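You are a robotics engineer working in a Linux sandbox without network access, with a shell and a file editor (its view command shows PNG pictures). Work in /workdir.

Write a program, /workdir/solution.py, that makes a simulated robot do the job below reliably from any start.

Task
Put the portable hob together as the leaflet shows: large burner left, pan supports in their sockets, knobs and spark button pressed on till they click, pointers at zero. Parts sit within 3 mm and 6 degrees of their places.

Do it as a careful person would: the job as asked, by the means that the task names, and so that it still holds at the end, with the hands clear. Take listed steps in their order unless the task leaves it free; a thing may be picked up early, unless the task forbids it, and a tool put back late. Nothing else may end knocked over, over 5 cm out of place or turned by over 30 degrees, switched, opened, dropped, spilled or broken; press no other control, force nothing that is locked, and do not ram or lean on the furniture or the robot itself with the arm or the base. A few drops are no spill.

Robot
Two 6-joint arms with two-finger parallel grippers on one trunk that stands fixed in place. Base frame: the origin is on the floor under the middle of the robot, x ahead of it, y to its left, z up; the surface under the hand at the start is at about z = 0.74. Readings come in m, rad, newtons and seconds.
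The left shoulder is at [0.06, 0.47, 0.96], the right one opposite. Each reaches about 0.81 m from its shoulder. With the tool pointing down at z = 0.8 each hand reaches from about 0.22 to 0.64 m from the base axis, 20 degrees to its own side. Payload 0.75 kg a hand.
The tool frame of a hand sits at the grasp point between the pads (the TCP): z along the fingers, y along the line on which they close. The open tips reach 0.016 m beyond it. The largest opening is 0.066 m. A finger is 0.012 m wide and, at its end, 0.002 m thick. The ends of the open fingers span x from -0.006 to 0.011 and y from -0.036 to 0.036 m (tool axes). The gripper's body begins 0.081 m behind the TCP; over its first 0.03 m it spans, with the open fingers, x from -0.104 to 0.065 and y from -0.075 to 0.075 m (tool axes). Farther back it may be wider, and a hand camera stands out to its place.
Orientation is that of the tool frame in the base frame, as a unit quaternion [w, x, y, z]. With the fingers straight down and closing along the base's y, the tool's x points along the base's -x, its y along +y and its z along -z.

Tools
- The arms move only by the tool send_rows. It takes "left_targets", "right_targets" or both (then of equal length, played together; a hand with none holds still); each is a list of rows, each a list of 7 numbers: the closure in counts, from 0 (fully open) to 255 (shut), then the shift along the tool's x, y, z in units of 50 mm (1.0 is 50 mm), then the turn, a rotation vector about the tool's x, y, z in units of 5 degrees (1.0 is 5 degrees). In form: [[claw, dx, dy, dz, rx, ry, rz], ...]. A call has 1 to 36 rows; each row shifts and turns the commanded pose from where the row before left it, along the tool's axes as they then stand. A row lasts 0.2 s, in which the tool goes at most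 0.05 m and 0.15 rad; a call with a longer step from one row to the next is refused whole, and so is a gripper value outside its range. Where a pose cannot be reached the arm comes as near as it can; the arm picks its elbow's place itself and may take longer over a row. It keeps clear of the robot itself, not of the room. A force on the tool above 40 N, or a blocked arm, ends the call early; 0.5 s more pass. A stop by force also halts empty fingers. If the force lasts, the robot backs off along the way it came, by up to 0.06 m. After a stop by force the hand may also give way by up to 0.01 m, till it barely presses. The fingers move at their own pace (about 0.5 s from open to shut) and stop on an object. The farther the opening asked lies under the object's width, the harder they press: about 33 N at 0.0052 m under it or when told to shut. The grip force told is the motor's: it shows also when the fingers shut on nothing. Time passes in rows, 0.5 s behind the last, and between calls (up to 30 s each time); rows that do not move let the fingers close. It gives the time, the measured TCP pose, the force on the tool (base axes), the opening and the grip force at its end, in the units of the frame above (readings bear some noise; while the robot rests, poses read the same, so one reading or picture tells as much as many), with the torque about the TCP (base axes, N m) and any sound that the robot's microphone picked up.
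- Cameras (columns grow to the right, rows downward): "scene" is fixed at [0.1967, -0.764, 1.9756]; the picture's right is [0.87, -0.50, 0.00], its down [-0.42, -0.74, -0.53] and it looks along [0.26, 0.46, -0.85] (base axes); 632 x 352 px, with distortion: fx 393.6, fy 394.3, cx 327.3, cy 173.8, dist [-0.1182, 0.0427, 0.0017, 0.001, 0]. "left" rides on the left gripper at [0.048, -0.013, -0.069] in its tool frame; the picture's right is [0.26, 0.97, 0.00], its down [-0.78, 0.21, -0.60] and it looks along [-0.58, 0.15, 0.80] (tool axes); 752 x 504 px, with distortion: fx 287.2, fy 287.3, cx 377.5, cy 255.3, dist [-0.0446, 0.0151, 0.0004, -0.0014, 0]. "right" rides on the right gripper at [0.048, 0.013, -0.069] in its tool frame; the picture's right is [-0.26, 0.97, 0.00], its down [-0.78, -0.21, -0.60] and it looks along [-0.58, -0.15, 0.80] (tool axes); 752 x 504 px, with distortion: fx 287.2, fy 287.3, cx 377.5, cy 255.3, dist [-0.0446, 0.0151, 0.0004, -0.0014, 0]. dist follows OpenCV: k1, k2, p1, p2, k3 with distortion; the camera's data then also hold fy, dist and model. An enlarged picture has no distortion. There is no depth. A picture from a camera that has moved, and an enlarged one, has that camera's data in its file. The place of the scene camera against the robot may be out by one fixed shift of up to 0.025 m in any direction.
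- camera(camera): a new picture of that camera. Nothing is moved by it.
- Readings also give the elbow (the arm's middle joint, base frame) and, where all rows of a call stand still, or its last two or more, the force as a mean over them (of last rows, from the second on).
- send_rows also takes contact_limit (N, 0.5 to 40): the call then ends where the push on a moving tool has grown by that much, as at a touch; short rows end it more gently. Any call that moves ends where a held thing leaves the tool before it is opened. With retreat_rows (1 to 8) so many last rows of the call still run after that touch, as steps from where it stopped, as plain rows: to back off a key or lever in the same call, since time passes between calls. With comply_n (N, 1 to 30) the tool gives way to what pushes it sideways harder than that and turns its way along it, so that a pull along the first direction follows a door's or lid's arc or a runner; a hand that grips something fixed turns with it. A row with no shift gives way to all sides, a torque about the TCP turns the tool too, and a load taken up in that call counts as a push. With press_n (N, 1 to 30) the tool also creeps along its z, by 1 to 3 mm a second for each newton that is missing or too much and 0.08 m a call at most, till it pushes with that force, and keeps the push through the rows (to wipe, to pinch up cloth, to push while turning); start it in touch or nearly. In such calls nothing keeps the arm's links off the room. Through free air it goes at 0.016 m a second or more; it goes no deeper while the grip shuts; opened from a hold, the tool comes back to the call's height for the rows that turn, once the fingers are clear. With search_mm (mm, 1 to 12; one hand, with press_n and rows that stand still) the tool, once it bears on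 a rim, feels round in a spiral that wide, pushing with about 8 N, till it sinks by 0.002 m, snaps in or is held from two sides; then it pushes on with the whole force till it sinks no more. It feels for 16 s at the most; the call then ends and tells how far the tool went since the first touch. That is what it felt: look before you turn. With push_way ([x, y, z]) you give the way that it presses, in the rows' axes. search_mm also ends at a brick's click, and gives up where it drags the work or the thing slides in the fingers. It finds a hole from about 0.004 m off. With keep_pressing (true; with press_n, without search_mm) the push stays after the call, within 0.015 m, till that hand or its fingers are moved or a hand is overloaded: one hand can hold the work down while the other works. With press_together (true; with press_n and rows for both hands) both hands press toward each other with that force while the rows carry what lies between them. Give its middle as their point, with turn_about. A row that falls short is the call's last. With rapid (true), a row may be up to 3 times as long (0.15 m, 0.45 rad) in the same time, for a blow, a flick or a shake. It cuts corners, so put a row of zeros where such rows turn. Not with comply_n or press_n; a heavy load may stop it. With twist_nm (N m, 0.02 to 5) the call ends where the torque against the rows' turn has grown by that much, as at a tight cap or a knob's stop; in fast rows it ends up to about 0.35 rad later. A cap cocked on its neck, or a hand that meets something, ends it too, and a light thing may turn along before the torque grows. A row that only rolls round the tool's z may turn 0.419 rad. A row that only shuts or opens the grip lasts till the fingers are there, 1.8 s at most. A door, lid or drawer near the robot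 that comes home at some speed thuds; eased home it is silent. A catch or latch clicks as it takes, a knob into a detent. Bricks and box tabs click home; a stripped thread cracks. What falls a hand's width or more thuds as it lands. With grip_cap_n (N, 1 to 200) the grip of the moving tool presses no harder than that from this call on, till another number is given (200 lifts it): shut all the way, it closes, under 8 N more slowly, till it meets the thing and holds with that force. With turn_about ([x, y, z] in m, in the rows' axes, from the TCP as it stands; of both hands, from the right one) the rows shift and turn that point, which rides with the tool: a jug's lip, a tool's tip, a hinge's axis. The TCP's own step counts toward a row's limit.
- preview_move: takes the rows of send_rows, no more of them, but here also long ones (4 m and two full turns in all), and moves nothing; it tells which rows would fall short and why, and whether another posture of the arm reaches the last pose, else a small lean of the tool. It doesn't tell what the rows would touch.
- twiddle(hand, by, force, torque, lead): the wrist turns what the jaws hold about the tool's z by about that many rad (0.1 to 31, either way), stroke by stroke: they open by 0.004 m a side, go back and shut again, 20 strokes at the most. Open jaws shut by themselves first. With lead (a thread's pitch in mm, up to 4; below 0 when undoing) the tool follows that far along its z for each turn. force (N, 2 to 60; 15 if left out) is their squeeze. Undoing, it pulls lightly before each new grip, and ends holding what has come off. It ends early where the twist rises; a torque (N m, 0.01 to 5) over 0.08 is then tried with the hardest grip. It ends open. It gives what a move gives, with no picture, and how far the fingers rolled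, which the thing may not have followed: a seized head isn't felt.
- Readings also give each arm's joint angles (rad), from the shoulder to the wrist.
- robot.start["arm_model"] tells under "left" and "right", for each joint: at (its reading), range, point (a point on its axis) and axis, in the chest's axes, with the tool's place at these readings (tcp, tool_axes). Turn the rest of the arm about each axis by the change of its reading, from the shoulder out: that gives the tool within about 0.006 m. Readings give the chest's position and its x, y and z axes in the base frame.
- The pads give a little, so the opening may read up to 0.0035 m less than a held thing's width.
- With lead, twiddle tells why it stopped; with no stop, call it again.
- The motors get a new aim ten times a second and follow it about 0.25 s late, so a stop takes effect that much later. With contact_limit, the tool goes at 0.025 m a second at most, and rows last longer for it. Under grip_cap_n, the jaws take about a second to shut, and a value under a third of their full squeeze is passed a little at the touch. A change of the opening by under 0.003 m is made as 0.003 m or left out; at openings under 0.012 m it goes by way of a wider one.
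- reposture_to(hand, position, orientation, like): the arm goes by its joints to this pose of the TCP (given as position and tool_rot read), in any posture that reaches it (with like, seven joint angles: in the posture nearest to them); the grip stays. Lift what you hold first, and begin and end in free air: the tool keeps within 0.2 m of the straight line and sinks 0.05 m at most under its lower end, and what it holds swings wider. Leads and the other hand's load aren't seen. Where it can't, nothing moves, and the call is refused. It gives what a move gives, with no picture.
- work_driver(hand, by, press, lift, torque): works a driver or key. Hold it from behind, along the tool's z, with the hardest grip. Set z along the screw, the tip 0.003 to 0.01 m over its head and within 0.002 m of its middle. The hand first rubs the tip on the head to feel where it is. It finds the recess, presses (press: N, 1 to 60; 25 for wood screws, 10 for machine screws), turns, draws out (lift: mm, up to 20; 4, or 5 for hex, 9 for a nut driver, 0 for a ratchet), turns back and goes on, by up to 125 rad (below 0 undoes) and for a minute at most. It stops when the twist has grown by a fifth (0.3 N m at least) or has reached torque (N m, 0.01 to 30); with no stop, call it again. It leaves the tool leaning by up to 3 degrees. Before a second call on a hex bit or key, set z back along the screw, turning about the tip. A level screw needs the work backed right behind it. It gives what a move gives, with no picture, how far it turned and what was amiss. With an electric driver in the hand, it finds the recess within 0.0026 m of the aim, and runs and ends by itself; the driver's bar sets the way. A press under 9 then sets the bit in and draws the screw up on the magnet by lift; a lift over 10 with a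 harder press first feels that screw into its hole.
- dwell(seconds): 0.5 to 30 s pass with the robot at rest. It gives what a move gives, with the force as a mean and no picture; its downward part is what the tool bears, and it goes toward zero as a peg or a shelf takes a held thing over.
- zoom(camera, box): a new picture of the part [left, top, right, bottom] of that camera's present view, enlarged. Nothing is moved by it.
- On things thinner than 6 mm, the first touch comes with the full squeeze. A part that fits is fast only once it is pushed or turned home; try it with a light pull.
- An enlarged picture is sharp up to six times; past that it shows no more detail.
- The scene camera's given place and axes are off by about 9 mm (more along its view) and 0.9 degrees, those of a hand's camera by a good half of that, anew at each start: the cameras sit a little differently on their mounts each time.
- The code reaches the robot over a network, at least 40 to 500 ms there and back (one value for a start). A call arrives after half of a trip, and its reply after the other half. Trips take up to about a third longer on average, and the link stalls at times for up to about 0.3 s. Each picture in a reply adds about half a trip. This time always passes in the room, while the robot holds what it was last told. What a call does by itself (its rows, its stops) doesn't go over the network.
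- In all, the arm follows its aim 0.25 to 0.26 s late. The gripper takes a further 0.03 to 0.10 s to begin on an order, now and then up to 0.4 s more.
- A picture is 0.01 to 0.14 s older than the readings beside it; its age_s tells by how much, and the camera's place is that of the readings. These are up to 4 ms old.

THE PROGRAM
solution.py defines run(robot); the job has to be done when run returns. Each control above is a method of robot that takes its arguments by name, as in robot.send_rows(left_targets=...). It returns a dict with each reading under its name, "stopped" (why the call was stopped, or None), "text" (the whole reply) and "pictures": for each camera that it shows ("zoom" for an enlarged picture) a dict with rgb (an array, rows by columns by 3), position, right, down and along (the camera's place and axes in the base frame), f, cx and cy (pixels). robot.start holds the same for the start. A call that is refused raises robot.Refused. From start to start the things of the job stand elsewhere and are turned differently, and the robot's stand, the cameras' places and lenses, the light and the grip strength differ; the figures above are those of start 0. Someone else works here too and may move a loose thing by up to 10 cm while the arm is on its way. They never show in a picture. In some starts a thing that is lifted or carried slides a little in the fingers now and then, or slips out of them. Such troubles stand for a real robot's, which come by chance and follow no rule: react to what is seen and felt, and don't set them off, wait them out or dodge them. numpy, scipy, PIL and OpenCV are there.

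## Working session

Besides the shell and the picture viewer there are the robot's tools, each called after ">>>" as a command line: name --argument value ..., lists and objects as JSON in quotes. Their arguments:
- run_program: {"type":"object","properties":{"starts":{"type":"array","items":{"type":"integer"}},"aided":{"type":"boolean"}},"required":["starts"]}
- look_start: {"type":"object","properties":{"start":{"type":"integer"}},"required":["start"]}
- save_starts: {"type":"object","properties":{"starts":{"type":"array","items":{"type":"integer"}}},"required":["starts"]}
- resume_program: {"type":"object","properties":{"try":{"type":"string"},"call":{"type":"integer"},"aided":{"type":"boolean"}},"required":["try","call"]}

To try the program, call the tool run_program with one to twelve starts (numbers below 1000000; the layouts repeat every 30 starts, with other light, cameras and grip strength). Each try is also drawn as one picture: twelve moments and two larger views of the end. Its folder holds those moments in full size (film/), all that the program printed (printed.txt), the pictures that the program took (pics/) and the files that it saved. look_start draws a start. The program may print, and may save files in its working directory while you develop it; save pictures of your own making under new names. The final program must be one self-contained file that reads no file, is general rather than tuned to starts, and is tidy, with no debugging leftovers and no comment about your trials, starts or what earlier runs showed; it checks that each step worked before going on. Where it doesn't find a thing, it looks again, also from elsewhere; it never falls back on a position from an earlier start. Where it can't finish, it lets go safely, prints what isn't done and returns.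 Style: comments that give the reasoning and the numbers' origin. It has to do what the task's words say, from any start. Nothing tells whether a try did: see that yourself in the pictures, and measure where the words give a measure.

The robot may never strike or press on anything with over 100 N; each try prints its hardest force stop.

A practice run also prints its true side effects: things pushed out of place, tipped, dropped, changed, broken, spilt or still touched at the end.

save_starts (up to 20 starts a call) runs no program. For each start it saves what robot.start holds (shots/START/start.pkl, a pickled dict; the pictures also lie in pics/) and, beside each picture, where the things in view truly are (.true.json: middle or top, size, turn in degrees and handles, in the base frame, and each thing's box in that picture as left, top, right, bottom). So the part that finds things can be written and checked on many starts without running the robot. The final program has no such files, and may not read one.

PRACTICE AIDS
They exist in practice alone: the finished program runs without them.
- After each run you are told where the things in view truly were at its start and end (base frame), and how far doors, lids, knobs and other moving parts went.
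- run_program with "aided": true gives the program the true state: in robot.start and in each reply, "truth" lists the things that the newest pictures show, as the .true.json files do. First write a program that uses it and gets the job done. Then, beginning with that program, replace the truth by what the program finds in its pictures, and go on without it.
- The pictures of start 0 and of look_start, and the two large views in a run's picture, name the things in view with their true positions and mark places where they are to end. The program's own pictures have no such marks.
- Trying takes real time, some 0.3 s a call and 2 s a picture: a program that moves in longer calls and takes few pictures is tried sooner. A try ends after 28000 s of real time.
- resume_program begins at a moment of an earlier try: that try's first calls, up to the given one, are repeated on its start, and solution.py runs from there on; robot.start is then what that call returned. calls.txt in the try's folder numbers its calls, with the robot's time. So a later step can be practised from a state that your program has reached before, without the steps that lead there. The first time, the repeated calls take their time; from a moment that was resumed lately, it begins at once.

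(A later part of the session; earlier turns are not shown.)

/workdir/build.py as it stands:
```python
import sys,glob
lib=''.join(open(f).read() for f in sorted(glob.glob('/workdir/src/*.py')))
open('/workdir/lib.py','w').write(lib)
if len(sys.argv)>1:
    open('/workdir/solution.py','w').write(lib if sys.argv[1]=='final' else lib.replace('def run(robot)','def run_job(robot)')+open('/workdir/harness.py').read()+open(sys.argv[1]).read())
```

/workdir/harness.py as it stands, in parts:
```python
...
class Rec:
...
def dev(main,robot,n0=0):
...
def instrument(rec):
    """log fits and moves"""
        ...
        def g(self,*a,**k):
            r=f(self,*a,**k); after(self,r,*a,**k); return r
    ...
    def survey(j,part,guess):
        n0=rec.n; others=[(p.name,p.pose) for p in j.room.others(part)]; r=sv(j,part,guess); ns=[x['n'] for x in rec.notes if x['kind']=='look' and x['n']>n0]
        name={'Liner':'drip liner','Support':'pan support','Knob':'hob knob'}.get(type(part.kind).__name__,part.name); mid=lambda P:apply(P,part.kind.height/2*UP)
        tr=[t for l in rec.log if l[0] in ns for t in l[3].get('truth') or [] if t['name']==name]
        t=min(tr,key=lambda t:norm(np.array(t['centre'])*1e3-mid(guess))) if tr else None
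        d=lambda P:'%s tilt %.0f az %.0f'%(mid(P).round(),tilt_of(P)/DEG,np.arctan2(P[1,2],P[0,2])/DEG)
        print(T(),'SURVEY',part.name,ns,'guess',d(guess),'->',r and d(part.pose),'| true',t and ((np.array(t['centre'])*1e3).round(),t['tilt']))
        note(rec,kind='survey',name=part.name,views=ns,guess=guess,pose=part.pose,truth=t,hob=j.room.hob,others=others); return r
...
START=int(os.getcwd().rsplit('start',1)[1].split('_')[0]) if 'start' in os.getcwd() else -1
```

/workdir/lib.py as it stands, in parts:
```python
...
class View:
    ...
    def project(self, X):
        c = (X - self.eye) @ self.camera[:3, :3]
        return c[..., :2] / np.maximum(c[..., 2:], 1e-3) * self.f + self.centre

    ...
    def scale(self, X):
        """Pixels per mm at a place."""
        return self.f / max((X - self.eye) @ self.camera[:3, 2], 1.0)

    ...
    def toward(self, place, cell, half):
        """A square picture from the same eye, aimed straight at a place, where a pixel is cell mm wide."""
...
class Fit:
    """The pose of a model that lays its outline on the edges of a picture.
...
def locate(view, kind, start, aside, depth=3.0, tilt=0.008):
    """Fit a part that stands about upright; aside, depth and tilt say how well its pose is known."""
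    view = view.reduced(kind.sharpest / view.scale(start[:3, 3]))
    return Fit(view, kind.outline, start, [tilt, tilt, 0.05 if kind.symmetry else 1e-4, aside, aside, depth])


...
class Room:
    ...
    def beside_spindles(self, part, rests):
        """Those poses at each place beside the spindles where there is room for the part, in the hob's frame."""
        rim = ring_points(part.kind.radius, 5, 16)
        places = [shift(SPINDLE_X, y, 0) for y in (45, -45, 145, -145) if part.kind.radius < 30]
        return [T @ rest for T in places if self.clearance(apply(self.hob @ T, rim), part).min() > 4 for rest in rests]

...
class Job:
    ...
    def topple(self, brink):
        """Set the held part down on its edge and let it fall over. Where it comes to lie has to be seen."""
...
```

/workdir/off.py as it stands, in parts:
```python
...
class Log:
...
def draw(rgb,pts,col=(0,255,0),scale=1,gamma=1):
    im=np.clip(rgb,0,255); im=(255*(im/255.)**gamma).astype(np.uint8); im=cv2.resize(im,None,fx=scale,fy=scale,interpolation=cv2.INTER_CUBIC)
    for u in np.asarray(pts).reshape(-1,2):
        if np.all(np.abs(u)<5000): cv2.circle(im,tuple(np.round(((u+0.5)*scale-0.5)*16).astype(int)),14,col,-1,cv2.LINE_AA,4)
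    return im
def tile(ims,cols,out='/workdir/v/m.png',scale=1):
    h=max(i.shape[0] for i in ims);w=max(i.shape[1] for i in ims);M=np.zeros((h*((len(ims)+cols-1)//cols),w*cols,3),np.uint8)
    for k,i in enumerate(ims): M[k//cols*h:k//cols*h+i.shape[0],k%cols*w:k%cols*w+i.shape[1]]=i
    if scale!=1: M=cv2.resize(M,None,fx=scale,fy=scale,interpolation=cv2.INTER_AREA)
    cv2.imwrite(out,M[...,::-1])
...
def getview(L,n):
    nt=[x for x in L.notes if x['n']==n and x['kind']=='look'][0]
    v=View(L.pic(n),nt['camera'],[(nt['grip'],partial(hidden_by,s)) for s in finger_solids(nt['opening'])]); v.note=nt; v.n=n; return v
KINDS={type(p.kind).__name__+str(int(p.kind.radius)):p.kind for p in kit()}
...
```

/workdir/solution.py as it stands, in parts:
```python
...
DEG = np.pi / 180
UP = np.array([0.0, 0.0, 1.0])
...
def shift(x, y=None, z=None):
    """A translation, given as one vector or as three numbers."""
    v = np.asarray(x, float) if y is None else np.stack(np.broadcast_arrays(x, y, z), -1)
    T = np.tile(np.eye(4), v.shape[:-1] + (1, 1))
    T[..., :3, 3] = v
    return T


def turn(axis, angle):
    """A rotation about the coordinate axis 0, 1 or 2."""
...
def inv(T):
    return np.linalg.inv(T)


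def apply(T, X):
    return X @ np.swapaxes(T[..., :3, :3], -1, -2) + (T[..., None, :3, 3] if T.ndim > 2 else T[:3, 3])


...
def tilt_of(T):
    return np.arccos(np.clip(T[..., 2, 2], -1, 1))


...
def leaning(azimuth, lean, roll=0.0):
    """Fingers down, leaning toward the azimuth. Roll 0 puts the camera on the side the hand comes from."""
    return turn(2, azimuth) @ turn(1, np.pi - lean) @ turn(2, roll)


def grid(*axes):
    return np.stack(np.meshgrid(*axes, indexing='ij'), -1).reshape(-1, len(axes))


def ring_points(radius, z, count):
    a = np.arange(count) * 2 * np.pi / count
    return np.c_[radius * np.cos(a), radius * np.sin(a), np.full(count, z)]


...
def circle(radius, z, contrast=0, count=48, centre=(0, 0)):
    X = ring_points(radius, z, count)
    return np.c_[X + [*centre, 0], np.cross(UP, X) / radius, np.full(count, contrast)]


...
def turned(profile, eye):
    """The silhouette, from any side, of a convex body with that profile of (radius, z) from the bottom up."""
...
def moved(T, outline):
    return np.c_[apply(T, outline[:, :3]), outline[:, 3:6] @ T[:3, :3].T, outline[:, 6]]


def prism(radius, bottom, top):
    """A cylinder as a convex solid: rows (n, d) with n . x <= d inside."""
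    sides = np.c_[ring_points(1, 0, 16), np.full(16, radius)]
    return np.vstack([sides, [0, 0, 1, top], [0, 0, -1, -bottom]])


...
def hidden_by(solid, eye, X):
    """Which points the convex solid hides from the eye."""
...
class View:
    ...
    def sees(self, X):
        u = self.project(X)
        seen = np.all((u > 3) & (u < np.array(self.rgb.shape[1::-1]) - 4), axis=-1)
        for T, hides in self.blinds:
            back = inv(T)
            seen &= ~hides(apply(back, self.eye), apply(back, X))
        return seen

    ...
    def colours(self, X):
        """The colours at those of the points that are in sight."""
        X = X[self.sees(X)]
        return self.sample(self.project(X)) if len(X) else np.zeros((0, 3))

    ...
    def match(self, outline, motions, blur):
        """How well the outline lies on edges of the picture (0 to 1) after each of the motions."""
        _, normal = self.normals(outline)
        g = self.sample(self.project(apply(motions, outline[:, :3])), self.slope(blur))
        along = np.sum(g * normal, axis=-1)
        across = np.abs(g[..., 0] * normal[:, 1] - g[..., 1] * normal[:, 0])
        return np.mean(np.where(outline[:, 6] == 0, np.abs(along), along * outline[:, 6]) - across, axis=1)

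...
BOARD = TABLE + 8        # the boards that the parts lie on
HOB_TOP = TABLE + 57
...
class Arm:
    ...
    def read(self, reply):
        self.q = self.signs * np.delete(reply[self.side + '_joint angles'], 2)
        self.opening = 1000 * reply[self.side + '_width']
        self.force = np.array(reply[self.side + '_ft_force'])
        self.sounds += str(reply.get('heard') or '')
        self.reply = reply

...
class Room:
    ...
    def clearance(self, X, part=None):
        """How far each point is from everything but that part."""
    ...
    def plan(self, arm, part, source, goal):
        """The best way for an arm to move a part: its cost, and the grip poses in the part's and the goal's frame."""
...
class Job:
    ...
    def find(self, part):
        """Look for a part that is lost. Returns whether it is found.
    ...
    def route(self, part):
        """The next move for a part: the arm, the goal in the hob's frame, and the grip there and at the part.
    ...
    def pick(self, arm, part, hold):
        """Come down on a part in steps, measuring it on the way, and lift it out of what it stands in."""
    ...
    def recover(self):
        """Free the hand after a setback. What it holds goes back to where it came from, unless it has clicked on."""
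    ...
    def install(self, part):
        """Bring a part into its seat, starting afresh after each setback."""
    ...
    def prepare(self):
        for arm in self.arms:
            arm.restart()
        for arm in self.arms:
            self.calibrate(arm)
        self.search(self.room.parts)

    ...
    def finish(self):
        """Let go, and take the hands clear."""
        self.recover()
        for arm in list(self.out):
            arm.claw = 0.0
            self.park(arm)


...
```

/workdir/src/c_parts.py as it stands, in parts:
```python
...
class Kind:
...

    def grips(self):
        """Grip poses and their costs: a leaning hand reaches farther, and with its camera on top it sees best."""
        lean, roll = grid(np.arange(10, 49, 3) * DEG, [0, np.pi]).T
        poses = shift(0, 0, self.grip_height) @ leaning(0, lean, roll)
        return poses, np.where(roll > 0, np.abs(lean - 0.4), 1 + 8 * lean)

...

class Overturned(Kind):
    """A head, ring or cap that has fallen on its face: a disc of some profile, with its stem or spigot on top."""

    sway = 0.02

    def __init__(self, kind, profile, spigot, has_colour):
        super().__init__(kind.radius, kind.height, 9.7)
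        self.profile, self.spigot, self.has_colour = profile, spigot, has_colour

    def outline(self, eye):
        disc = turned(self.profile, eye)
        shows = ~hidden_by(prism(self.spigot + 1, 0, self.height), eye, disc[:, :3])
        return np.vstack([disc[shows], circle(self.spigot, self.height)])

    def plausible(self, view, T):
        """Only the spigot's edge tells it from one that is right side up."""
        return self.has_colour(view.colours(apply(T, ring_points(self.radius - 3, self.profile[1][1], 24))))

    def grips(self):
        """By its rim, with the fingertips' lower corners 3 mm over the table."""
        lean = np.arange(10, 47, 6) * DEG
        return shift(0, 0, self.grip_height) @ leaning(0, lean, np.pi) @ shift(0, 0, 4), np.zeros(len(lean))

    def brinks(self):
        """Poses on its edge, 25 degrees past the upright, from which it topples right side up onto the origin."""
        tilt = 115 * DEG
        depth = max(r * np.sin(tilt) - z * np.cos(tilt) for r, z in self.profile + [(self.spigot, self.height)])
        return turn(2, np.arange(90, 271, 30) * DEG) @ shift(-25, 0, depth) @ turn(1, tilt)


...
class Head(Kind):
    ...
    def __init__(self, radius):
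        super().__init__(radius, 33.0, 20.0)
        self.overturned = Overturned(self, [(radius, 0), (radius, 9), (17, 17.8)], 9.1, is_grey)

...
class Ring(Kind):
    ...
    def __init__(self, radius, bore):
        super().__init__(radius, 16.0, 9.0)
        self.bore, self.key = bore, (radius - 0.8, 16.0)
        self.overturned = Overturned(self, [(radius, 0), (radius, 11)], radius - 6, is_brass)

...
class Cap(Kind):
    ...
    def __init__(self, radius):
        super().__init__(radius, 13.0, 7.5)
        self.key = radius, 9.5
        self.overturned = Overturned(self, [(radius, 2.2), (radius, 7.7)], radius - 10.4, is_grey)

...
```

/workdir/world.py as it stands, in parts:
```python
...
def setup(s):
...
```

View /workdir/v/m.png

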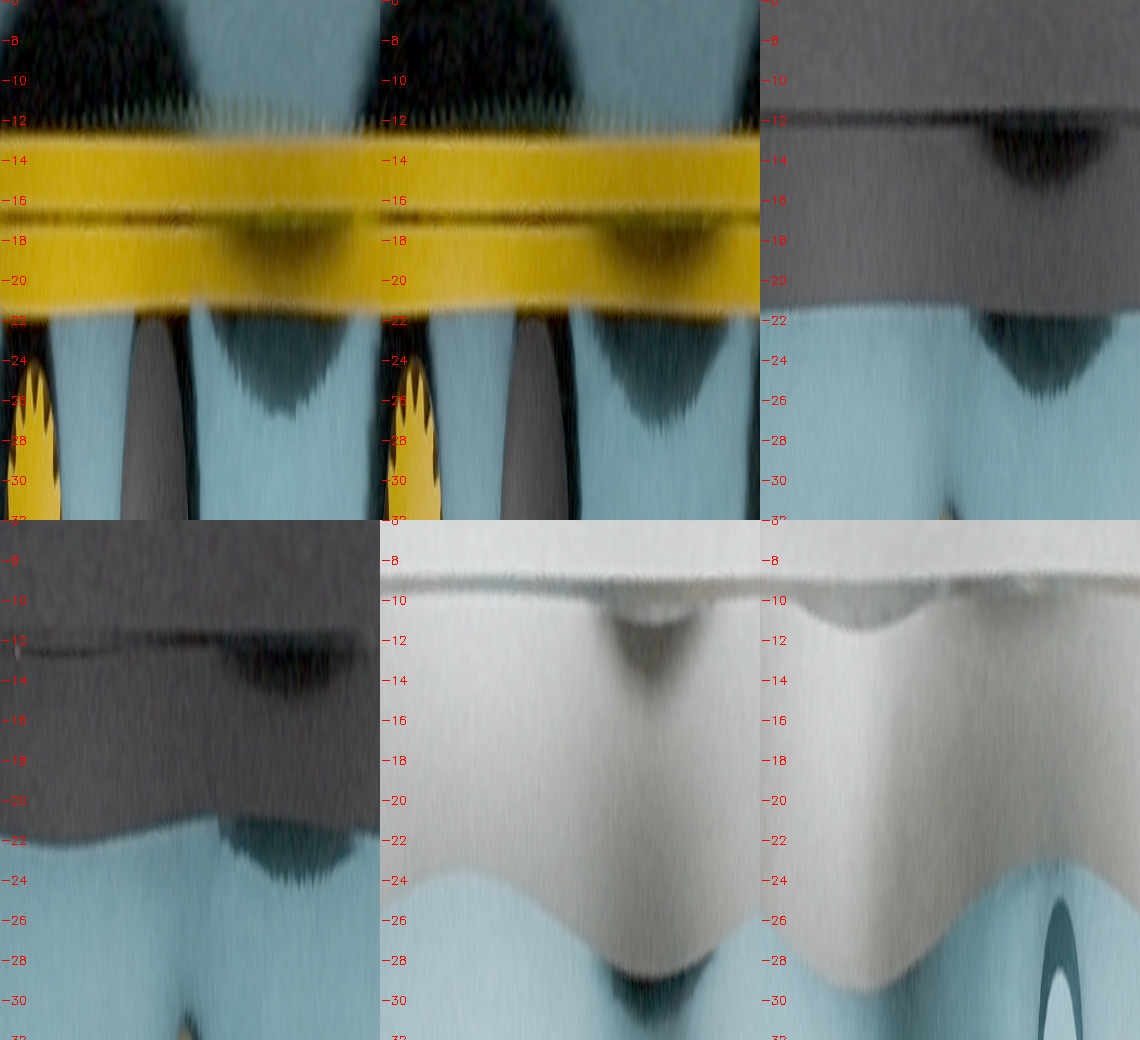

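```bash
cd /workdir && python - <<'EOF'
def sub(f,a,b,n=1):
    s=open(f).read(); assert s.count(a)==1,(f,a,s.count(a)); open(f,'w').write(s.replace(a,b))
P='src/c_parts.py'
s=open(P).read(); a=s.index('class Overturned'); b=s.index('    def grips',a)
s=s[:a]+'''class Overturned(Kind):
    """A head, ring or cap that has fallen on its face: a disc of some profile, with its stem or spigot on top."""

    sway = 0.02

    def __init__(self, kind, has_colour, profile, spigot, bore=None):
        super().__init__(kind.radius, kind.height, 9.7)
        self.has_colour, self.profile, self.spigot, self.bore = has_colour, profile, spigot, bore

    def outline(self, eye):
        disc = turned(self.profile, eye)
        shows = ~hidden_by(prism(self.spigot + 1, 0, self.height), eye, disc[:, :3])
        return np.vstack([disc[shows]] + [circle(r, self.height) for r in (self.spigot, self.bore) if r])

    def plausible(self, view, T):
        """Only the spigot's edge tells it from one that is right side up, where the grain matches to about 0.2."""
        edge = moved(T, circle(self.spigot, self.height))
        edge, steps = edge[view.sees(edge[:, :3])], np.arange(-1.5, 1.6, 0.5)
        shows = len(edge) > 15 and view.match(edge, shift(grid(steps, steps, [0])), 1).max() > 0.3
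        return shows and self.has_colour(view.colours(apply(T, ring_points(self.radius - 3, self.profile[1][1], 24))))

'''+s[b:]
open(P,'w').write(s)
sub(P,"Overturned(self, [(radius, 0), (radius, 9), (17, 17.8)], 9.1, is_grey)","Overturned(self, is_grey, [(radius, 0), (radius, 9), (17, 17.8)], 8.8)")
sub(P,"Overturned(self, [(radius, 0), (radius, 11)], radius - 6, is_brass)","Overturned(self, is_brass, [(radius, 0), (radius, 11)], radius - 5.5, bore + 1)")
sub(P,"Overturned(self, [(radius, 2.2), (radius, 7.7)], radius - 10.4, is_grey)","Overturned(self, is_grey, [(radius, 2.2), (radius, 7.7)], radius - 10.5)")
EOF
cat > xflip.py <<'EOF'

class Skip(Exception): pass
def truth_of(robot,part):
    for l in robot.log[::-1]:
        for t in l[3].get('truth') or []:
            if t['name']==part.name: return t,l[0]
    return None,None
def flip(job,part):
    """development only: overturns an upright part"""
    room,k=job.room,part.kind; o=k.overturned
    prof=[(r,k.height-z) for r,z in o.profile]+[(o.spigot,0)]
    rests=[]
    for tilt in np.array([128,136] if isinstance(k,Head) else [115])*DEG:
        depth=max(r*np.sin(tilt)-z*np.cos(tilt) for r,z in prof)
        rests+=list(turn(2,np.arange(90,271,45)*DEG)@shift(-30,0,depth)@turn(1,tilt))
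    old=k.grips; lean=np.arange(37,53,3)*DEG
    k.grips=lambda:(shift(0,0,{Head:30,Ring:12,Cap:10.5}[type(k)])@leaning(0,lean,np.pi)@shift(0,0,4),0*lean)
    c,start,end,arm,goal=min(((*room.plan(a,part,part.pose,room.hob@g),a,g) for a in job.arms for g in room.beside_spindles(part,rests)),key=lambda w:w[0]-40*tilt_of(w[4]))
    del k.grips
    print('FLIPPING',part.name,'cost %.1f tilt %.0f'%(c,tilt_of(goal)/DEG))
    if not np.isfinite(c): raise Skip()
    job.pick(arm,part,start); job.topple(goal@end@inv(start))
def carry(job,part,rng):
    """development only: lets the overturned part fall somewhere near its board"""
    room=job.room; side=1 if isinstance(part.kinds[0],Head) else -1
    for n in range(40):
        X=np.r_[rng.uniform(-170,70),side*rng.uniform(225,300),BOARD-HOB_TOP]
        if room.clearance(apply(room.hob@shift(X),np.vstack([ring_points(part.kind.radius,22,12),[0,0,22]])),part).min()<1: continue
        goal=shift(X+22*UP)
        c,start,end,arm=min(((*room.plan(arm,part,part.pose,room.hob@goal),arm) for arm in job.arms),key=lambda w:w[0])
        if c>10: continue
        print('CARRYING',part.name,X.round(),'cost %.1f'%c)
        job.pick(arm,part,start); job.topple(goal@end@inv(start)); return
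def main(robot):
    rng=np.random.default_rng(START+SEED); st=instrument(robot)
    job=Job(robot); job.prepare(); stock,find=Job.take_stock,Job.find
    def stock2(j,view):
        st['looks']+=1
        if st['looks']>6: raise Skip()
        stock(j,view)
    def find2(j,part):
        st['left']-=1
        if st['left']<0: raise Skip()
        st['looks']=0
        try: r=find(j,part)
        except Skip:
            t,n=truth_of(robot,part); print('NOT FOUND',part.name,t,n)
            if not t or 3<t['tilt']<177: raise
            part.kind=part.kinds[t['tilt']>90]; part.pose=shift(np.array(t['centre'])*1e3-part.kind.height/2*UP); r=True
        t,n=truth_of(robot,part); print('FOUND',part.name,r,type(part.kind).__name__,r and round(tilt_of(part.pose)/DEG),'| true',t and (t['centre'],t['tilt']),n)
        return r
    Job.take_stock,Job.find=stock2,find2
    for i,part in enumerate(job.room.parts[:8]):
        st['left']=7; st['looks']=0
        if i<2 and not LINERS: continue
        try:
            if i in WHICH[START%2]:
                try:
                    flip(job,part); job.find(part)
                    if part.is_overturned and rng.random()<CARRY: carry(job,part,rng)
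                except Setback as e: print('FLIP FAILED',e)
            job.install(part); print('INSTALLED',part.name)
        except (Skip,Setback) as e:
            print('SKIPPED',part.name,repr(e)); job.recover(); part.pose=None; part.kind=part.kinds[0]
        if i>=max(WHICH[START%2]): break
    job.finish()
SEED,CARRY,LINERS,WHICH=0,1,False,[(3,5,6),(2,4,7)]
def run(robot): dev(main,robot)
EOF
python build.py xflip.py && cat > t.py <<'EOF'
import types,sys,numpy as np
S=types.ModuleType('S'); exec(compile(open('solution.py').read(),'solution.py','exec'),S.__dict__)
import world; world.Arm,world.Room=S.Arm,S.Room
for idx in range(2,8):
    arms,room=world.setup(0)
    for p in room.parts[2:idx]: p.pose=room.hob@p.seat
    job=S.Job.__new__(S.Job); job.room,job.arms=room,arms; part=room.parts[idx]
    job.pick=lambda *a:None; job.topple=lambda g:print(' goal',g[:3,3])
    try: S.flip(job,part)
    except S.Skip: print('skip')
    part.kind=part.kinds[1]; part.pose=room.hob@S.shift(-120,-145 if idx>3 else 145,0); S.carry(job,part,np.random.default_rng(0))
    import time; t=time.time(); r=job.route(part); print(' route',r[2].side,r[3][:3,3],'%.0fs'%(time.time()-t))
EOF
python t.py
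```

```text
FLIPPING small burner head cost 5.7 tilt 128
 goal [-90.   145.    37.65]
CARRYING small burner head [-160.  226.  -49.] cost 3.6
 goal [-160.17  226.24  -27.  ]
 route left [-95.   145.    23.74] 5s
FLIPPING large burner head cost 6.4 tilt 136
 goal [-98.79 123.79  43.88]
CARRYING large burner head [-17. 245. -49.] cost 3.9
 goal [-17.13 245.23 -27.  ]
 route right [-120.   -120.     30.09] 6s
FLIPPING large flame ring cost 18.4 tilt 115
 goal [-90.   145.    33.04]
CARRYING large flame ring [ -17. -245.  -49.] cost 3.6
 goal [ -17.13 -245.23  -27.  ]
 route right [-120.   -120.     30.93] 7s
FLIPPING small flame ring cost 4.4 tilt 115
 goal [-120.  -115.    26.7]
CARRYING small flame ring [ -17. -245.  -49.] cost 3.5
 goal [ -17.13 -245.23  -27.  ]
 route right [-120.   -120.     24.59] 5s
FLIPPING large burner cap cost 16.0 tilt 115
 goal [-90.   145.    30.85]
CARRYING large burner cap [ -17. -245.  -49.] cost 3.6
 goal [ -17.13 -245.23  -27.  ]
 route right [-120.   -120.     29.54] 4s
FLIPPING small burner cap cost 18.1 tilt 115
 goal [-90.  145.   24.5]
CARRYING small burner cap [ -17. -245.  -49.] cost 3.5
 goal [ -17.13 -245.23  -27.  ]
 route right [-120.   -120.     23.19] 3s
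```

>>> run_program --starts '[2,3]' --aided true

```text
start 2: the program ran to its end; ended at 171 s after 50 calls; force stops 0; side effects: none; picture: runs/029_start2/film.png
truly, at the start (base frame, m): portable hob middle [0.558, -0.109, 0.776], turned -89.0 degrees; drip liner middle [0.459, 0.292, 0.755], turned -86.0 degrees; large burner head middle [0.582, 0.175, 0.765], turned -86.0 degrees; large flame ring middle [0.567, -0.358, 0.756], turned -90.0 degrees; large burner cap middle [0.479, -0.358, 0.754], turned -90.0 degrees; pan support middle [0.442, -0.482, 0.779], turned -90.0 degrees; drip liner middle [0.619, 0.302, 0.755], turned -86.0 degrees; small burner head middle [0.667, 0.18, 0.765], turned -86.0 degrees; small flame ring middle [0.402, -0.358, 0.756], turned -90.0 degrees; small burner cap middle [0.649, -0.358, 0.754], turned -90.0 degrees; pan support middle [0.612, -0.482, 0.779], turned -90.0 degrees; hob knob middle [0.507, 0.165, 0.761], turned -61.0 degrees; hob knob middle [0.412, 0.159, 0.761], turned -126.0 degrees; spark button middle [0.457, 0.202, 0.757], turned -176.0 degrees; drip liner board middle [0.542, 0.252, 0.752], turned -86.0 degrees; pan support board middle [0.527, -0.44, 0.744], turned -90.0 degrees
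truly, at the end (base frame, m): portable hob middle [0.558, -0.109, 0.776], turned -89.0 degrees; drip liner middle [0.459, 0.292, 0.755], turned -86.0 degrees; large burner head middle [0.582, 0.175, 0.765], turned -86.0 degrees; large flame ring middle [0.567, -0.358, 0.756], turned -90.0 degrees; large burner cap middle [0.479, -0.358, 0.754], turned -90.0 degrees; pan support middle [0.442, -0.482, 0.779], turned -90.0 degrees; drip liner middle [0.619, 0.302, 0.755], turned -86.0 degrees; small burner head middle [0.667, 0.18, 0.765], turned -86.0 degrees; small flame ring middle [0.402, -0.358, 0.756], turned -90.0 degrees; small burner cap middle [0.649, -0.358, 0.754], turned -90.0 degrees; pan support middle [0.612, -0.482, 0.779], turned -90.0 degrees; hob knob middle [0.507, 0.165, 0.761], turned -61.0 degrees; hob knob middle [0.412, 0.159, 0.761], turned -126.0 degrees; spark button middle [0.457, 0.202, 0.757], turned -176.0 degrees; drip liner board middle [0.542, 0.252, 0.752], turned -86.0 degrees; blue school t-shirt middle [0.9, 0.324, 0.772], its own corners (two of the hem, then the upper outer ends) [[0.821, 0.319, 0.741], [0.893, 0.328, 0.741], [0.949, 0.226, 0.741], [0.845, 0.401, 0.741]], the middle of its top edge [0.984, 0.302, 0.745], 20% lying open
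PicklingError("Can't pickle <class '<run_path>.Liner'>: import of module '<run_path>' failed")
calls 50 cpu 44

start 3: the program ran to its end; ended at 130 s after 42 calls; force stops 0; side effects: none; picture: runs/029_start3/film.png
truly, at the start (base frame, m): portable hob middle [0.572, -0.106, 0.776], turned -88.0 degrees; drip liner middle [0.472, 0.307, 0.755], turned -87.0 degrees; large burner head middle [0.593, 0.187, 0.765], turned -87.0 degrees; large flame ring middle [0.567, -0.358, 0.756], turned -90.0 degrees; large burner cap middle [0.479, -0.358, 0.754], turned -90.0 degrees; pan support middle [0.442, -0.482, 0.779], turned -90.0 degrees; drip liner middle [0.632, 0.314, 0.755], turned -87.0 degrees; small burner head middle [0.678, 0.192, 0.765], turned -87.0 degrees; small flame ring middle [0.402, -0.358, 0.756], turned -90.0 degrees; small burner cap middle [0.649, -0.358, 0.754], turned -90.0 degrees; pan support middle [0.612, -0.482, 0.779], turned -90.0 degrees; hob knob middle [0.518, 0.179, 0.761], turned -62.0 degrees; hob knob middle [0.424, 0.174, 0.761], turned -127.0 degrees; spark button middle [0.469, 0.216, 0.757], turned -177.0 degrees; drip liner board middle [0.554, 0.266, 0.752], turned -87.0 degrees; pan support board middle [0.527, -0.44, 0.744], turned -90.0 degrees
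truly, at the end (base frame, m): portable hob middle [0.572, -0.106, 0.776], turned -88.0 degrees; drip liner middle [0.472, 0.307, 0.755], turned -87.0 degrees; large burner head middle [0.593, 0.187, 0.765], turned -87.0 degrees; large flame ring middle [0.567, -0.358, 0.756], turned -90.0 degrees; large burner cap middle [0.479, -0.358, 0.754], turned -90.0 degrees; pan support middle [0.442, -0.482, 0.779], turned -90.0 degrees; drip liner middle [0.632, 0.314, 0.755], turned -87.0 degrees; small burner head middle [0.678, 0.192, 0.765], turned -87.0 degrees; small flame ring middle [0.402, -0.358, 0.756], turned -90.0 degrees; small burner cap middle [0.649, -0.358, 0.754], turned -90.0 degrees; pan support middle [0.612, -0.482, 0.779], turned -90.0 degrees; hob knob middle [0.518, 0.179, 0.761], turned -62.0 degrees; hob knob middle [0.424, 0.174, 0.761], turned -127.0 degrees; spark button middle [0.469, 0.216, 0.757], turned -177.0 degrees; pan support board middle [0.527, -0.44, 0.744], turned -90.0 degrees; drip liner board middle [0.554, 0.266, 0.752], turned -87.0 degrees
PicklingError("Can't pickle <class '<run_path>.Liner'>: import of module '<run_path>' failed")
calls 42 cpu 35
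```

```bash
cd /workdir && sed -i "/wrapm(Job,'prepare',lambda j,r:checkpoint/d; /wrapm(Job,'install',lambda j,r,p:checkpoint/d" harness.py && sed -i "s/'->',r and d(part.pose),/'->',r and type(part.kind).__name__+' '+d(part.pose),/" harness.py && python build.py xflip.py && grep -c checkpoint solution.py
```

```text
1
```

>>> run_program --starts '[2,3]' --aided true

```text
start 2: the program ran to its end; ended at 2770 s after 1099 calls; force stops 0; side effects: none; picture: runs/030_start2/film.png
truly, at the start (base frame, m): portable hob middle [0.558, -0.109, 0.776], turned -89.0 degrees; drip liner middle [0.459, 0.292, 0.755], turned -86.0 degrees; large burner head middle [0.582, 0.175, 0.765], turned -86.0 degrees; large flame ring middle [0.567, -0.358, 0.756], turned -90.0 degrees; large burner cap middle [0.479, -0.358, 0.754], turned -90.0 degrees; pan support middle [0.442, -0.482, 0.779], turned -90.0 degrees; drip liner middle [0.619, 0.302, 0.755], turned -86.0 degrees; small burner head middle [0.667, 0.18, 0.765], turned -86.0 degrees; small flame ring middle [0.402, -0.358, 0.756], turned -90.0 degrees; small burner cap middle [0.649, -0.358, 0.754], turned -90.0 degrees; pan support middle [0.612, -0.482, 0.779], turned -90.0 degrees; hob knob middle [0.507, 0.165, 0.761], turned -61.0 degrees; hob knob middle [0.412, 0.159, 0.761], turned -126.0 degrees; spark button middle [0.457, 0.202, 0.757], turned -176.0 degrees; drip liner board middle [0.542, 0.252, 0.752], turned -86.0 degrees; pan support board middle [0.527, -0.44, 0.744], turned -90.0 degrees
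truly, at the end (base frame, m): portable hob middle [0.559, -0.109, 0.776], turned -89.0 degrees; drip liner middle [0.459, 0.292, 0.755], turned -86.0 degrees; large burner head middle [0.584, 0.129, 0.768], turned 80.0 degrees; large flame ring middle [0.583, -0.019, 0.805], turned -105.0 degrees; large burner cap middle [0.582, -0.019, 0.819], turned 36.0 degrees; pan support middle [0.442, -0.482, 0.779], turned -90.0 degrees; drip liner middle [0.619, 0.302, 0.755], turned -86.0 degrees; small burner head middle [0.585, -0.199, 0.814], turned -89.0 degrees; small flame ring middle [0.586, -0.199, 0.833], turned -80.0 degrees; small burner cap middle [0.649, -0.358, 0.754], turned -90.0 degrees; pan support middle [0.612, -0.482, 0.779], turned -90.0 degrees; hob knob middle [0.508, 0.165, 0.761], turned -61.0 degrees; hob knob middle [0.413, 0.158, 0.761], turned -126.0 degrees; spark button middle [0.458, 0.201, 0.757], turned -176.0 degrees; pan support board middle [0.527, -0.44, 0.744], turned -90.0 degrees; drip liner board middle [0.542, 0.252, 0.752], turned -86.0 degrees
calls 1099 cpu 1130

start 3: the program ran to its end; ended at 994 s after 356 calls; force stops 0; side effects: none; picture: runs/030_start3/film.png
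truly, at the start (base frame, m): portable hob middle [0.572, -0.106, 0.776], turned -88.0 degrees; drip liner middle [0.472, 0.307, 0.755], turned -87.0 degrees; large burner head middle [0.593, 0.187, 0.765], turned -87.0 degrees; large flame ring middle [0.567, -0.358, 0.756], turned -90.0 degrees; large burner cap middle [0.479, -0.358, 0.754], turned -90.0 degrees; pan support middle [0.442, -0.482, 0.779], turned -90.0 degrees; drip liner middle [0.632, 0.314, 0.755], turned -87.0 degrees; small burner head middle [0.678, 0.192, 0.765], turned -87.0 degrees; small flame ring middle [0.402, -0.358, 0.756], turned -90.0 degrees; small burner cap middle [0.649, -0.358, 0.754], turned -90.0 degrees; pan support middle [0.612, -0.482, 0.779], turned -90.0 degrees; hob knob middle [0.518, 0.179, 0.761], turned -62.0 degrees; hob knob middle [0.424, 0.174, 0.761], turned -127.0 degrees; spark button middle [0.469, 0.216, 0.757], turned -177.0 degrees; drip liner board middle [0.554, 0.266, 0.752], turned -87.0 degrees; pan support board middle [0.527, -0.44, 0.744], turned -90.0 degrees
truly, at the end (base frame, m): portable hob middle [0.572, -0.106, 0.776], turned -88.0 degrees; drip liner middle [0.472, 0.307, 0.755], turned -87.0 degrees; large burner head middle [0.595, -0.015, 0.814], turned -142.0 degrees; large flame ring middle [0.596, -0.015, 0.833], turned -115.0 degrees; large burner cap middle [0.595, -0.015, 0.842], turned -147.0 degrees; pan support middle [0.441, -0.483, 0.779], turned -90.0 degrees; drip liner middle [0.632, 0.315, 0.755], turned -87.0 degrees; small burner head middle [0.601, -0.195, 0.814], turned -96.0 degrees; small flame ring middle [0.602, -0.194, 0.833], turned 8.0 degrees; small burner cap middle [0.602, -0.194, 0.847], turned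 121.0 degrees; pan support middle [0.615, -0.483, 0.779], turned -90.0 degrees; hob knob middle [0.518, 0.179, 0.761], turned -62.0 degrees; hob knob middle [0.423, 0.174, 0.761], turned -127.0 degrees; spark button middle [0.469, 0.217, 0.757], turned -177.0 degrees; pan support board middle [0.527, -0.44, 0.744], turned -90.0 degrees; drip liner board middle [0.554, 0.266, 0.752], turned -87.0 degrees
calls 356 cpu 345
```

```bash
cd /workdir; for s in 2 3; do echo == $s; grep -E "FLIP|CARRY|FOUND|SURVEY|ROUTE|INSTALLED|SKIPPED|SEATED\?.*True|^[a-z].*: |call [0-9]|Error" runs/030_start$s/log.txt | cut -c1-210 | head -${N:-75}; done
```

```text
== 2
n51 t162 ROUTE small burner head left az -20 lean 34 top -> az -33 lean 34 top [ 0.  90.   0.5]
n70 t192 ROUTE small burner head right az  51 lean 34 top -> az  62 lean 34 top [  0.  -90.    0.5]
n92 t232 SEATED? small burner head True [ 0.6 -0.2  0. ]
INSTALLED small burner head
FLIPPING large burner head cost 6.5 tilt 136
n115 t313 SURVEY large burner head [111, 113, 115] guess [464.  39. 813.] tilt 0 az -127 -> Overturned [465.  38. 814.] tilt 0 az 0 | true (array([465.,  30., 813.]), 180)
FOUND large burner head True Overturned 0 | true ([0.465, 0.03, 0.813], 180) 115
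CARRYING large burner head [  5. 239. -49.] cost 4.0
n147 t414 SURVEY large burner head [143, 145, 147] guess [664. 182. 808.] tilt 18 az 107 -> False | true (array([584., 129., 768.]), 153)
NOT FOUND large burner head {'name': 'large burner head', 'centre': [0.584, 0.129, 0.768], 'size': [0.058, 0.058, 0.033], 'yaw': 80.0, 'tilt': 153, 'foot_top_z': [0.737, 0.798]} 152
SKIPPED large burner head Skip()
n152 t429 ROUTE large flame ring right az  75 lean 31 top -> az  52 lean 31 top [ 0. 90. 28.]
n194 t508 SURVEY large flame ring [188, 190, 192, 194] guess [580. -12. 834.] tilt 0 az -157 -> Ring [582.  -9. 809.] tilt 0 az 0 | true (array([584., -17., 805.]), 0)
n194 t508 ROUTE large flame ring right az  35 lean 34 top -> az  37 lean 34 top [ 0. 90. 28.]
n223 t578 SURVEY large flame ring [219, 221, 223] guess [581. -10. 835.] tilt 0 az -149 -> Ring [583.  -9. 805.] tilt 0 az 0 | true (array([584., -18., 805.]), 0)
n223 t578 ROUTE large flame ring right az  35 lean 34 top -> az  37 lean 34 top [ 0. 90. 28.]
large flame ring: the fingers do not get to it
n246 t650 SURVEY large flame ring [240, 242, 244, 246] guess [582. -11. 833.] tilt 0 az -150 -> Ring [583.  -8. 808.] tilt 0 az 0 | true (array([584., -19., 805.]), 0)
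n246 t650 ROUTE large flame ring right az  35 lean 34 top -> az  37 lean 34 top [ 0. 90. 28.]
n276 t730 SURVEY large flame ring [270, 272, 274, 276] guess [580. -10. 834.] tilt 0 az -141 -> Ring [581.  -9. 809.] tilt 0 az 0 | true (array([583., -18., 805.]), 0)
n276 t730 ROUTE large flame ring right az  35 lean 34 top -> az  37 lean 34 top [ 0. 90. 28.]
n321 t830 SURVEY large flame ring [315, 317, 319, 321] guess [583. -10. 835.] tilt 0 az -141 -> Ring [582. -10. 808.] tilt 0 az 0 | true (array([584., -19., 805.]), 0)
n321 t830 ROUTE large flame ring right az  35 lean 34 top -> az  37 lean 34 top [ 0. 90. 28.]
n350 t899 SURVEY large flame ring [346, 348, 350] guess [581. -10. 834.] tilt 0 az -152 -> Ring [582. -10. 809.] tilt 0 az 0 | true (array([584., -18., 805.]), 0)
n350 t899 ROUTE large flame ring right az  35 lean 34 top -> az  37 lean 34 top [ 0. 90. 28.]
n381 t975 SURVEY large flame ring [375, 377, 379, 381] guess [580. -10. 834.] tilt 0 az -150 -> Ring [581.  -9. 808.] tilt 0 az 0 | true (array([583., -18., 805.]), 0)
n381 t975 ROUTE large flame ring right az  35 lean 34 top -> az  37 lean 34 top [ 0. 90. 28.]
n415 t1052 SURVEY large flame ring [409, 411, 413, 415] guess [581. -10. 834.] tilt 0 az -155 -> Ring [581.  -9. 809.] tilt 0 az 0 | true (array([583., -18., 805.]), 0)
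n415 t1052 ROUTE large flame ring right az  35 lean 34 top -> az  37 lean 34 top [ 0. 90. 28.]
n450 t1129 SURVEY large flame ring [444, 446, 448, 450] guess [586. -10. 833.] tilt 0 az -154 -> Ring [582. -10. 810.] tilt 0 az 0 | true (array([583., -19., 805.]), 0)
n450 t1129 ROUTE large flame ring right az  35 lean 34 top -> az  37 lean 34 top [ 0. 90. 28.]
n486 t1240 SURVEY large flame ring [478, 480, 482, 484, 486] guess [581. -10. 834.] tilt 0 az -164 -> Ring [581.  -9. 808.] tilt 0 az 0 | true (array([583., -19., 805.]), 0)
n486 t1240 ROUTE large flame ring right az  35 lean 34 top -> az  37 lean 34 top [ 0. 90. 28.]
n518 t1329 SURVEY large flame ring [512, 514, 516, 518] guess [580. -10. 834.] tilt 0 az -136 -> Ring [582.  -9. 807.] tilt 0 az 0 | true (array([583., -19., 805.]), 0)
n518 t1329 ROUTE large flame ring right az  35 lean 34 top -> az  37 lean 34 top [ 0. 90. 28.]
n551 t1410 SURVEY large flame ring [545, 547, 549, 551] guess [581. -10. 835.] tilt 0 az -140 -> Ring [581. -10. 808.] tilt 0 az 0 | true (array([583., -19., 805.]), 0)
n551 t1410 ROUTE large flame ring right az  35 lean 34 top -> az  37 lean 34 top [ 0. 90. 28.]
n582 t1488 SURVEY large flame ring [576, 578, 580, 582] guess [580. -10. 833.] tilt 0 az -105 -> Ring [581. -11. 804.] tilt 0 az 0 | true (array([583., -18., 805.]), 0)
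n582 t1488 ROUTE large flame ring right az  35 lean 34 top -> az  37 lean 34 top [ 0. 90. 28.]
large flame ring: the fingers do not get to it
SKIPPED large flame ring Setback('the large flame ring could not be fitted')
FLIPPING small flame ring cost 4.4 tilt 115
n615 t1588 SURVEY small flame ring [611, 613, 615] guess [ 465. -241.  805.] tilt 0 az 0 -> Overturned [ 465. -242.  803.] tilt 0 az 0 | true (array([ 463., -249.,  805.]), 180)
FOUND small flame ring True Overturned 0 | true ([0.463, -0.249, 0.805], 180) 615
n615 t1588 ROUTE small flame ring right az -65 lean 40 top -> az  92 lean 75 bot [-120.   -120.     24.59]
n635 t1671 SURVEY small flame ring [631, 633, 635] guess [ 467. -247.  805.] tilt 0 az 0 -> Ring [ 467. -247.  807.] tilt 0 az 0 | true (array([ 464., -255.,  805.]), 0)
FOUND small flame ring True Ring 0 | true ([0.464, -0.255, 0.805], 0) 635
n635 t1671 ROUTE small flame ring right az   0 lean 19 top -> az  22 lean 19 top [  0. -90.  28.]
n654 t1710 SEATED? small flame ring True [ 0.5 -0.1  0. ]
INSTALLED small flame ring
FLIPPING large burner cap cost 16.0 tilt 115
n678 t1779 SURVEY large burner cap [674, 676, 678] guess [461.  50. 799.] tilt 19 az 94 -> Cap [462.  48. 798.] tilt 0 az 0 | true (array([462.,  41., 803.]), 180)
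FOUND large burner cap True Cap 0 | true ([0.462, 0.041, 0.803], 180) 678
n678 t1779 ROUTE large burner cap left az -39 lean 10 top -> az -38 lean 10 top [-120.  145.    0.]
n698 t1832 ROUTE large burner cap right az  82 lean 28 top -> az  52 lean 28 top [ 0.  90.  38.5]
n742 t1918 SURVEY large burner cap [738, 740, 742] guess [584. -12. 843.] tilt 0 az -173 -> Cap [582. -11. 814.] tilt 0 az 0 | true (array([582., -20., 819.]), 180)
n742 t1918 ROUTE large burner cap right az  60 lean 37 top -> az  52 lean 37 top [ 0.  90.  38.5]
n774 t1994 SURVEY large burner cap [770, 772, 774] guess [582.  -8. 842.] tilt 0 az 141 -> Cap [582. -10. 814.] tilt 0 az 0 | true (array([582., -19., 819.]), 180)
n774 t1994 ROUTE large burner cap right az  25 lean 37 top -> az  32 lean 37 top [ 0.  90.  38.5]
n804 t2066 SURVEY large burner cap [800, 802, 804] guess [586. -13. 843.] tilt 0 az 164 -> Overturned [581.  -8. 819.] tilt 0 az 0 | true (array([582., -19., 819.]), 180)
n804 t2066 ROUTE large burner cap left az -15 lean 46 top -> az -88 lean 69 bot [-120.    120.     29.54]
n826 t2142 SURVEY large burner cap [822, 824, 826] guess [458.  36. 804.] tilt 0 az 0 -> Cap [459.  37. 804.] tilt 0 az 0 | true (array([459.,  29., 803.]), 0)
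FOUND large burner cap True Cap 0 | true ([0.459, 0.029, 0.803], 0) 826
n826 t2142 ROUTE large burner cap right az  35 lean 31 top -> az  37 lean 31 top [ 0.  90.  38.5]
n861 t2226 SURVEY large burner cap [857, 859, 861] guess [581. -11. 842.] tilt 0 az -142 -> Cap [582.  -7. 819.] tilt 0 az 0 | true (array([581., -17., 819.]), 0)
n861 t2226 ROUTE large burner cap left az -34 lean 40 top -> az -38 lean 40 top [ 0.  90.  38.5]
n895 t2305 SURVEY large burner cap [891, 893, 895] guess [579. -10. 843.] tilt 0 az -154 -> Cap [583.  -8. 819.] tilt 0 az 0 | true (array([584., -18., 819.]), 0)
n895 t2305 ROUTE large burner cap right az  35 lean 34 top -> az  37 lean 34 top [ 0.  90.  38.5]
n927 t2382 SURVEY large burner cap [923, 925, 927] guess [583. -11. 844.] tilt 0 az -148 -> Cap [585.  -8. 817.] tilt 0 az 0 | true (array([582., -19., 819.]), 0)
n927 t2382 ROUTE large burner cap right az  35 lean 37 top -> az  37 lean 37 top [ 0.  90.  38.5]
n957 t2453 SURVEY large burner cap [953, 955, 957] guess [581.  -9. 843.] tilt 0 az -162 -> Cap [582.  -7. 819.] tilt 0 az 0 | true (array([582., -18., 819.]), 0)
n957 t2453 ROUTE large burner cap right az  35 lean 34 top -> az  37 lean 34 top [ 0.  90.  38.5]
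n987 t2520 SURVEY large burner cap [983, 985, 987] guess [583. -11. 843.] tilt 0 az -150 -> Cap [585.  -9. 817.] tilt 0 az 0 | true (array([582., -19., 819.]), 0)
n987 t2520 ROUTE large burner cap right az  25 lean 37 top -> az  32 lean 37 top [ 0.  90.  38.5]
n1019 t2584 SURVEY large burner cap [1015, 1017, 1019] guess [583. -11. 842.] tilt 0 az -139 -> Cap [585. -11. 819.] tilt 0 az 0 | true (array([584., -21., 819.]), 0)
== 3
FLIPPING small burner head cost 6.0 tilt 128
n67 t225 SURVEY small burner head [63, 65, 67] guess [465.  36. 814.] tilt 0 az 169 -> Overturned [465.  36. 814.] tilt 0 az 0 | true (array([470.,  35., 813.]), 180)
FOUND small burner head True Overturned 0 | true ([0.47, 0.035, 0.813], 180) 67
CARRYING small burner head [-113.  285.  -49.] cost 3.7
n88 t300 SURVEY small burner head [84, 86, 88] guess [467. 174. 759.] tilt 7 az 13 -> Overturned [469. 174. 765.] tilt 0 az 0 | true (array([474., 173., 764.]), 180)
FOUND small burner head True Overturned 0 | true ([0.474, 0.173, 0.764], 180) 88
n88 t300 ROUTE small burner head left az  34 lean 10 top -> az -28 lean 10 top [-120.  145.    0.]
n105 t356 ROUTE small burner head left az -33 lean 10 top -> az -33 lean 10 top [-120.  145.    0.]
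n122 t402 ROUTE small burner head left az -33 lean 11 top -> az -33 lean 10 top [-120.  145.    0.]
n139 t443 ROUTE small burner head left az -68 lean 46 top -> az   2 lean 69 bot [-95.   145.    23.74]
n160 t513 SURVEY small burner head [156, 158, 160] guess [479.  37. 812.] tilt 62 az 7 -> Head [479.  38. 812.] tilt 62 az 7 | true (array([484.,  37., 813.]), 62)
FOUND small burner head True Head 62 | true ([0.484, 0.037, 0.813], 62) 160
n160 t513 ROUTE small burner head right az  10 lean 36 top -> az 129 lean 36 top [-109.39 -155.61    8.66]
n183 t596 ROUTE small burner head right az -43 lean 40 bot -> az  37 lean 22 top [  0.  -90.    0.5]
n203 t634 SEATED? small burner head True [ 0.7 -0.   0. ]
INSTALLED small burner head
n203 t634 ROUTE large burner head left az  25 lean 40 top -> az -33 lean 40 top [ 0.  90.   0.5]
n226 t681 SEATED? large burner head True [ 0.8 -0.   0. ]
INSTALLED large burner head
FLIPPING large flame ring cost 18.4 tilt 115
FLIP FAILED the fingers do not get to it
n236 t708 ROUTE large flame ring right az  76 lean 31 top -> az  47 lean 31 top [ 0. 90. 28.]
n254 t745 SEATED? large flame ring True [ 0.4 -0.   0. ]
INSTALLED large flame ring
n254 t745 ROUTE small flame ring right az -90 lean 22 top -> az   7 lean 22 top [  0. -90.  28.]
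n273 t784 SEATED? small flame ring True [1.2 0.  0. ]
INSTALLED small flame ring
n273 t784 ROUTE large burner cap right az 110 lean 31 top -> az  47 lean 31 top [ 0.  90.  38.5]
n294 t824 SEATED? large burner cap True [ 0.8 -0.6  0. ]
INSTALLED large burner cap
FLIPPING small burner cap cost 17.1 tilt 115
n318 t896 SURVEY small burner cap [314, 316, 318] guess [475.  36. 797.] tilt 3 az 131 -> Cap [474.  34. 800.] tilt 7 az -100 | true (array([479.,  35., 803.]), 180)
FOUND small burner cap True Cap 7 | true ([0.479, 0.035, 0.803], 180) 318
n318 t896 ROUTE small burner cap left az -99 lean 12 top -> az -73 lean 19 top [-120.  145.    0.]
n336 t953 ROUTE small burner cap right az  63 lean 16 top -> az  37 lean 16 top [  0.  -90.   38.5]
n355 t987 SEATED? small burner cap True [1.8 0.7 0. ]
INSTALLED small burner cap
```

```bash
cd /workdir && cat > t.py <<'EOF'
from off import *
ims=[]
for r,ns,name,key in (('030_start2',[674,676,678,738,740,742,770,772,774],'large burner cap','Cap29'),('030_start3',[314,316,318],'small burner cap','Cap22'),('030_start2',[136,138,141,150],'large burner head','Head29')):
    L=Log(r); k=KINDS[key].overturned; looks=[x['n'] for x in L.notes if x['kind']=='look']
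    if 'head' in name: ns=[n for n in looks if 130<n<=152 and n not in (143,145,147)][-4:]
    for n in ns:
        v=getview(L,n); t=[t for t in L.by[n][3].get('truth') or [] if t['name']==name]
        if not t: ims.append(np.zeros((380,380,3),np.uint8)); continue
        c=np.array(t[0]['centre'])*1e3
        f=Fit(v,k.outline,shift(c-k.height/2*UP),[.002,.002,1e-4,5,5,2]); f=locate(v,k,f.pose,1,2,.02)
        e=moved(f.pose,circle(k.spigot,k.height)); st=np.arange(-1.5,1.6,.5); m=f.view.match(e,shift(grid(st,st,[0])),1).max()
        p=v.toward(apply(f.pose,k.height/2*UP),.25,190); im=draw(p.rgb,p.project(e[::4,:3]),gamma=.6); cv2.putText(im,'%d sc %.1f sup %.2f m %.2f'%(n,v.scale(c),f.support,m),(4,16),0,.6,(255,0,0),2,cv2.LINE_AA); ims.append(im)
tile(ims,4)
EOF
python t.py; sed -n '/^n8[0-9] /,/^n140 /p' runs/030_start3/log.txt | grep -E "held vs|ROUTE|fit Over" | cut -c1-150 | tail -32
```

```text
n203 t634 ROUTE large burner head left az  25 lean 40 top -> az -33 lean 40 top [ 0.  90.   0.5]
n215 t666  held vs seat [-0.3  0.3 -0.2 -2.2 -1.2 39.3]
n217 t668  held vs seat [-0.3  0.6  0.  -2.2 -0.  26.3]
n219 t670  held vs seat [ 0.  -0.3 -0.5  0.7 -0.4 25.7]
n221 t674  held vs seat [-0.1 -0.2 -0.  -0.3  0.4  7.6]
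n223 t677  held vs seat [-0.  -0.3  0.1  0.4  0.7  0.1]
n236 t708 ROUTE large flame ring right az  76 lean 31 top -> az  47 lean 31 top [ 0. 90. 28.]
n245 t732  held vs seat [-0.6  0.2  0.3 -1.6 -2.  24.9]
n247 t734  held vs seat [-0.1 -0.1  0.2 -0.2 -0.5 23.4]
n249 t737  held vs seat [-0.4  0.2  0.2 -1.  -1.   9.4]
n251 t740  held vs seat [ 0.3 -0.1  0.2 -0.4  0.3 -0.4]
n254 t745 ROUTE small flame ring right az -90 lean 22 top -> az   7 lean 22 top [  0. -90.  28.]
n264 t771  held vs seat [ 0.4 -0.1  0.1 -1.6 -0.6 29. ]
n266 t774  held vs seat [ 0.4  0.4  0.3 -1.4  0.3 17.7]
n268 t776  held vs seat [ 0.2 -0.   0.1 -0.1  0.4 13.2]
n270 t779  held vs seat [ 0.   0.1  0.7  0.4 -0.3  0.2]
n273 t784 ROUTE large burner cap right az 110 lean 31 top -> az  47 lean 31 top [ 0.  90.  38.5]
n283 t810  held vs seat [-0.3 -0.1  0.4  0.9 -1.1 27.6]
n285 t813  held vs seat [-0.1  0.  -0.1  1.3 -0.3 19.7]
n287 t815  held vs seat [ 0.3  0.1  0.2  0.4  0.8 19.4]
n289 t818  held vs seat [ 0.1  0.1  0.1 -0.5  2.2 -0.3]
n291 t820  held vs seat [-0.1 -0.3  0.2 -0.1  0.7 -0.2]
n318 t896 ROUTE small burner cap left az -99 lean 12 top -> az -73 lean 19 top [-120.  145.    0.]
n328 t942  held vs seat [-0.1  0.4 -0.1  0.7 -1.  28.3]
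n330 t944  held vs seat [-0.3  0.2 -0.3  1.   0.4 21.3]
n332 t946  held vs seat [-0.   0.3 -0.1  0.   1.6  8.9]
n334 t948  held vs seat [ 0.1  0.3 -0.2 -0.6  1.1 -2.8]
n336 t953 ROUTE small burner cap right az  63 lean 16 top -> az  37 lean 16 top [  0.  -90.   38.5]
n346 t975  held vs seat [-0.2  0.3  0.   1.9 -0.9 29.3]
n348 t977  held vs seat [-0.1  0.1  0.3 -0.5 -0.6 19.4]
n350 t979  held vs seat [-0.3  0.4  0.3 -1.8 -0.4 10.4]
n352 t982  held vs seat [ 0.1 -0.1  0.3 -0.2  1.3  0.9]
```

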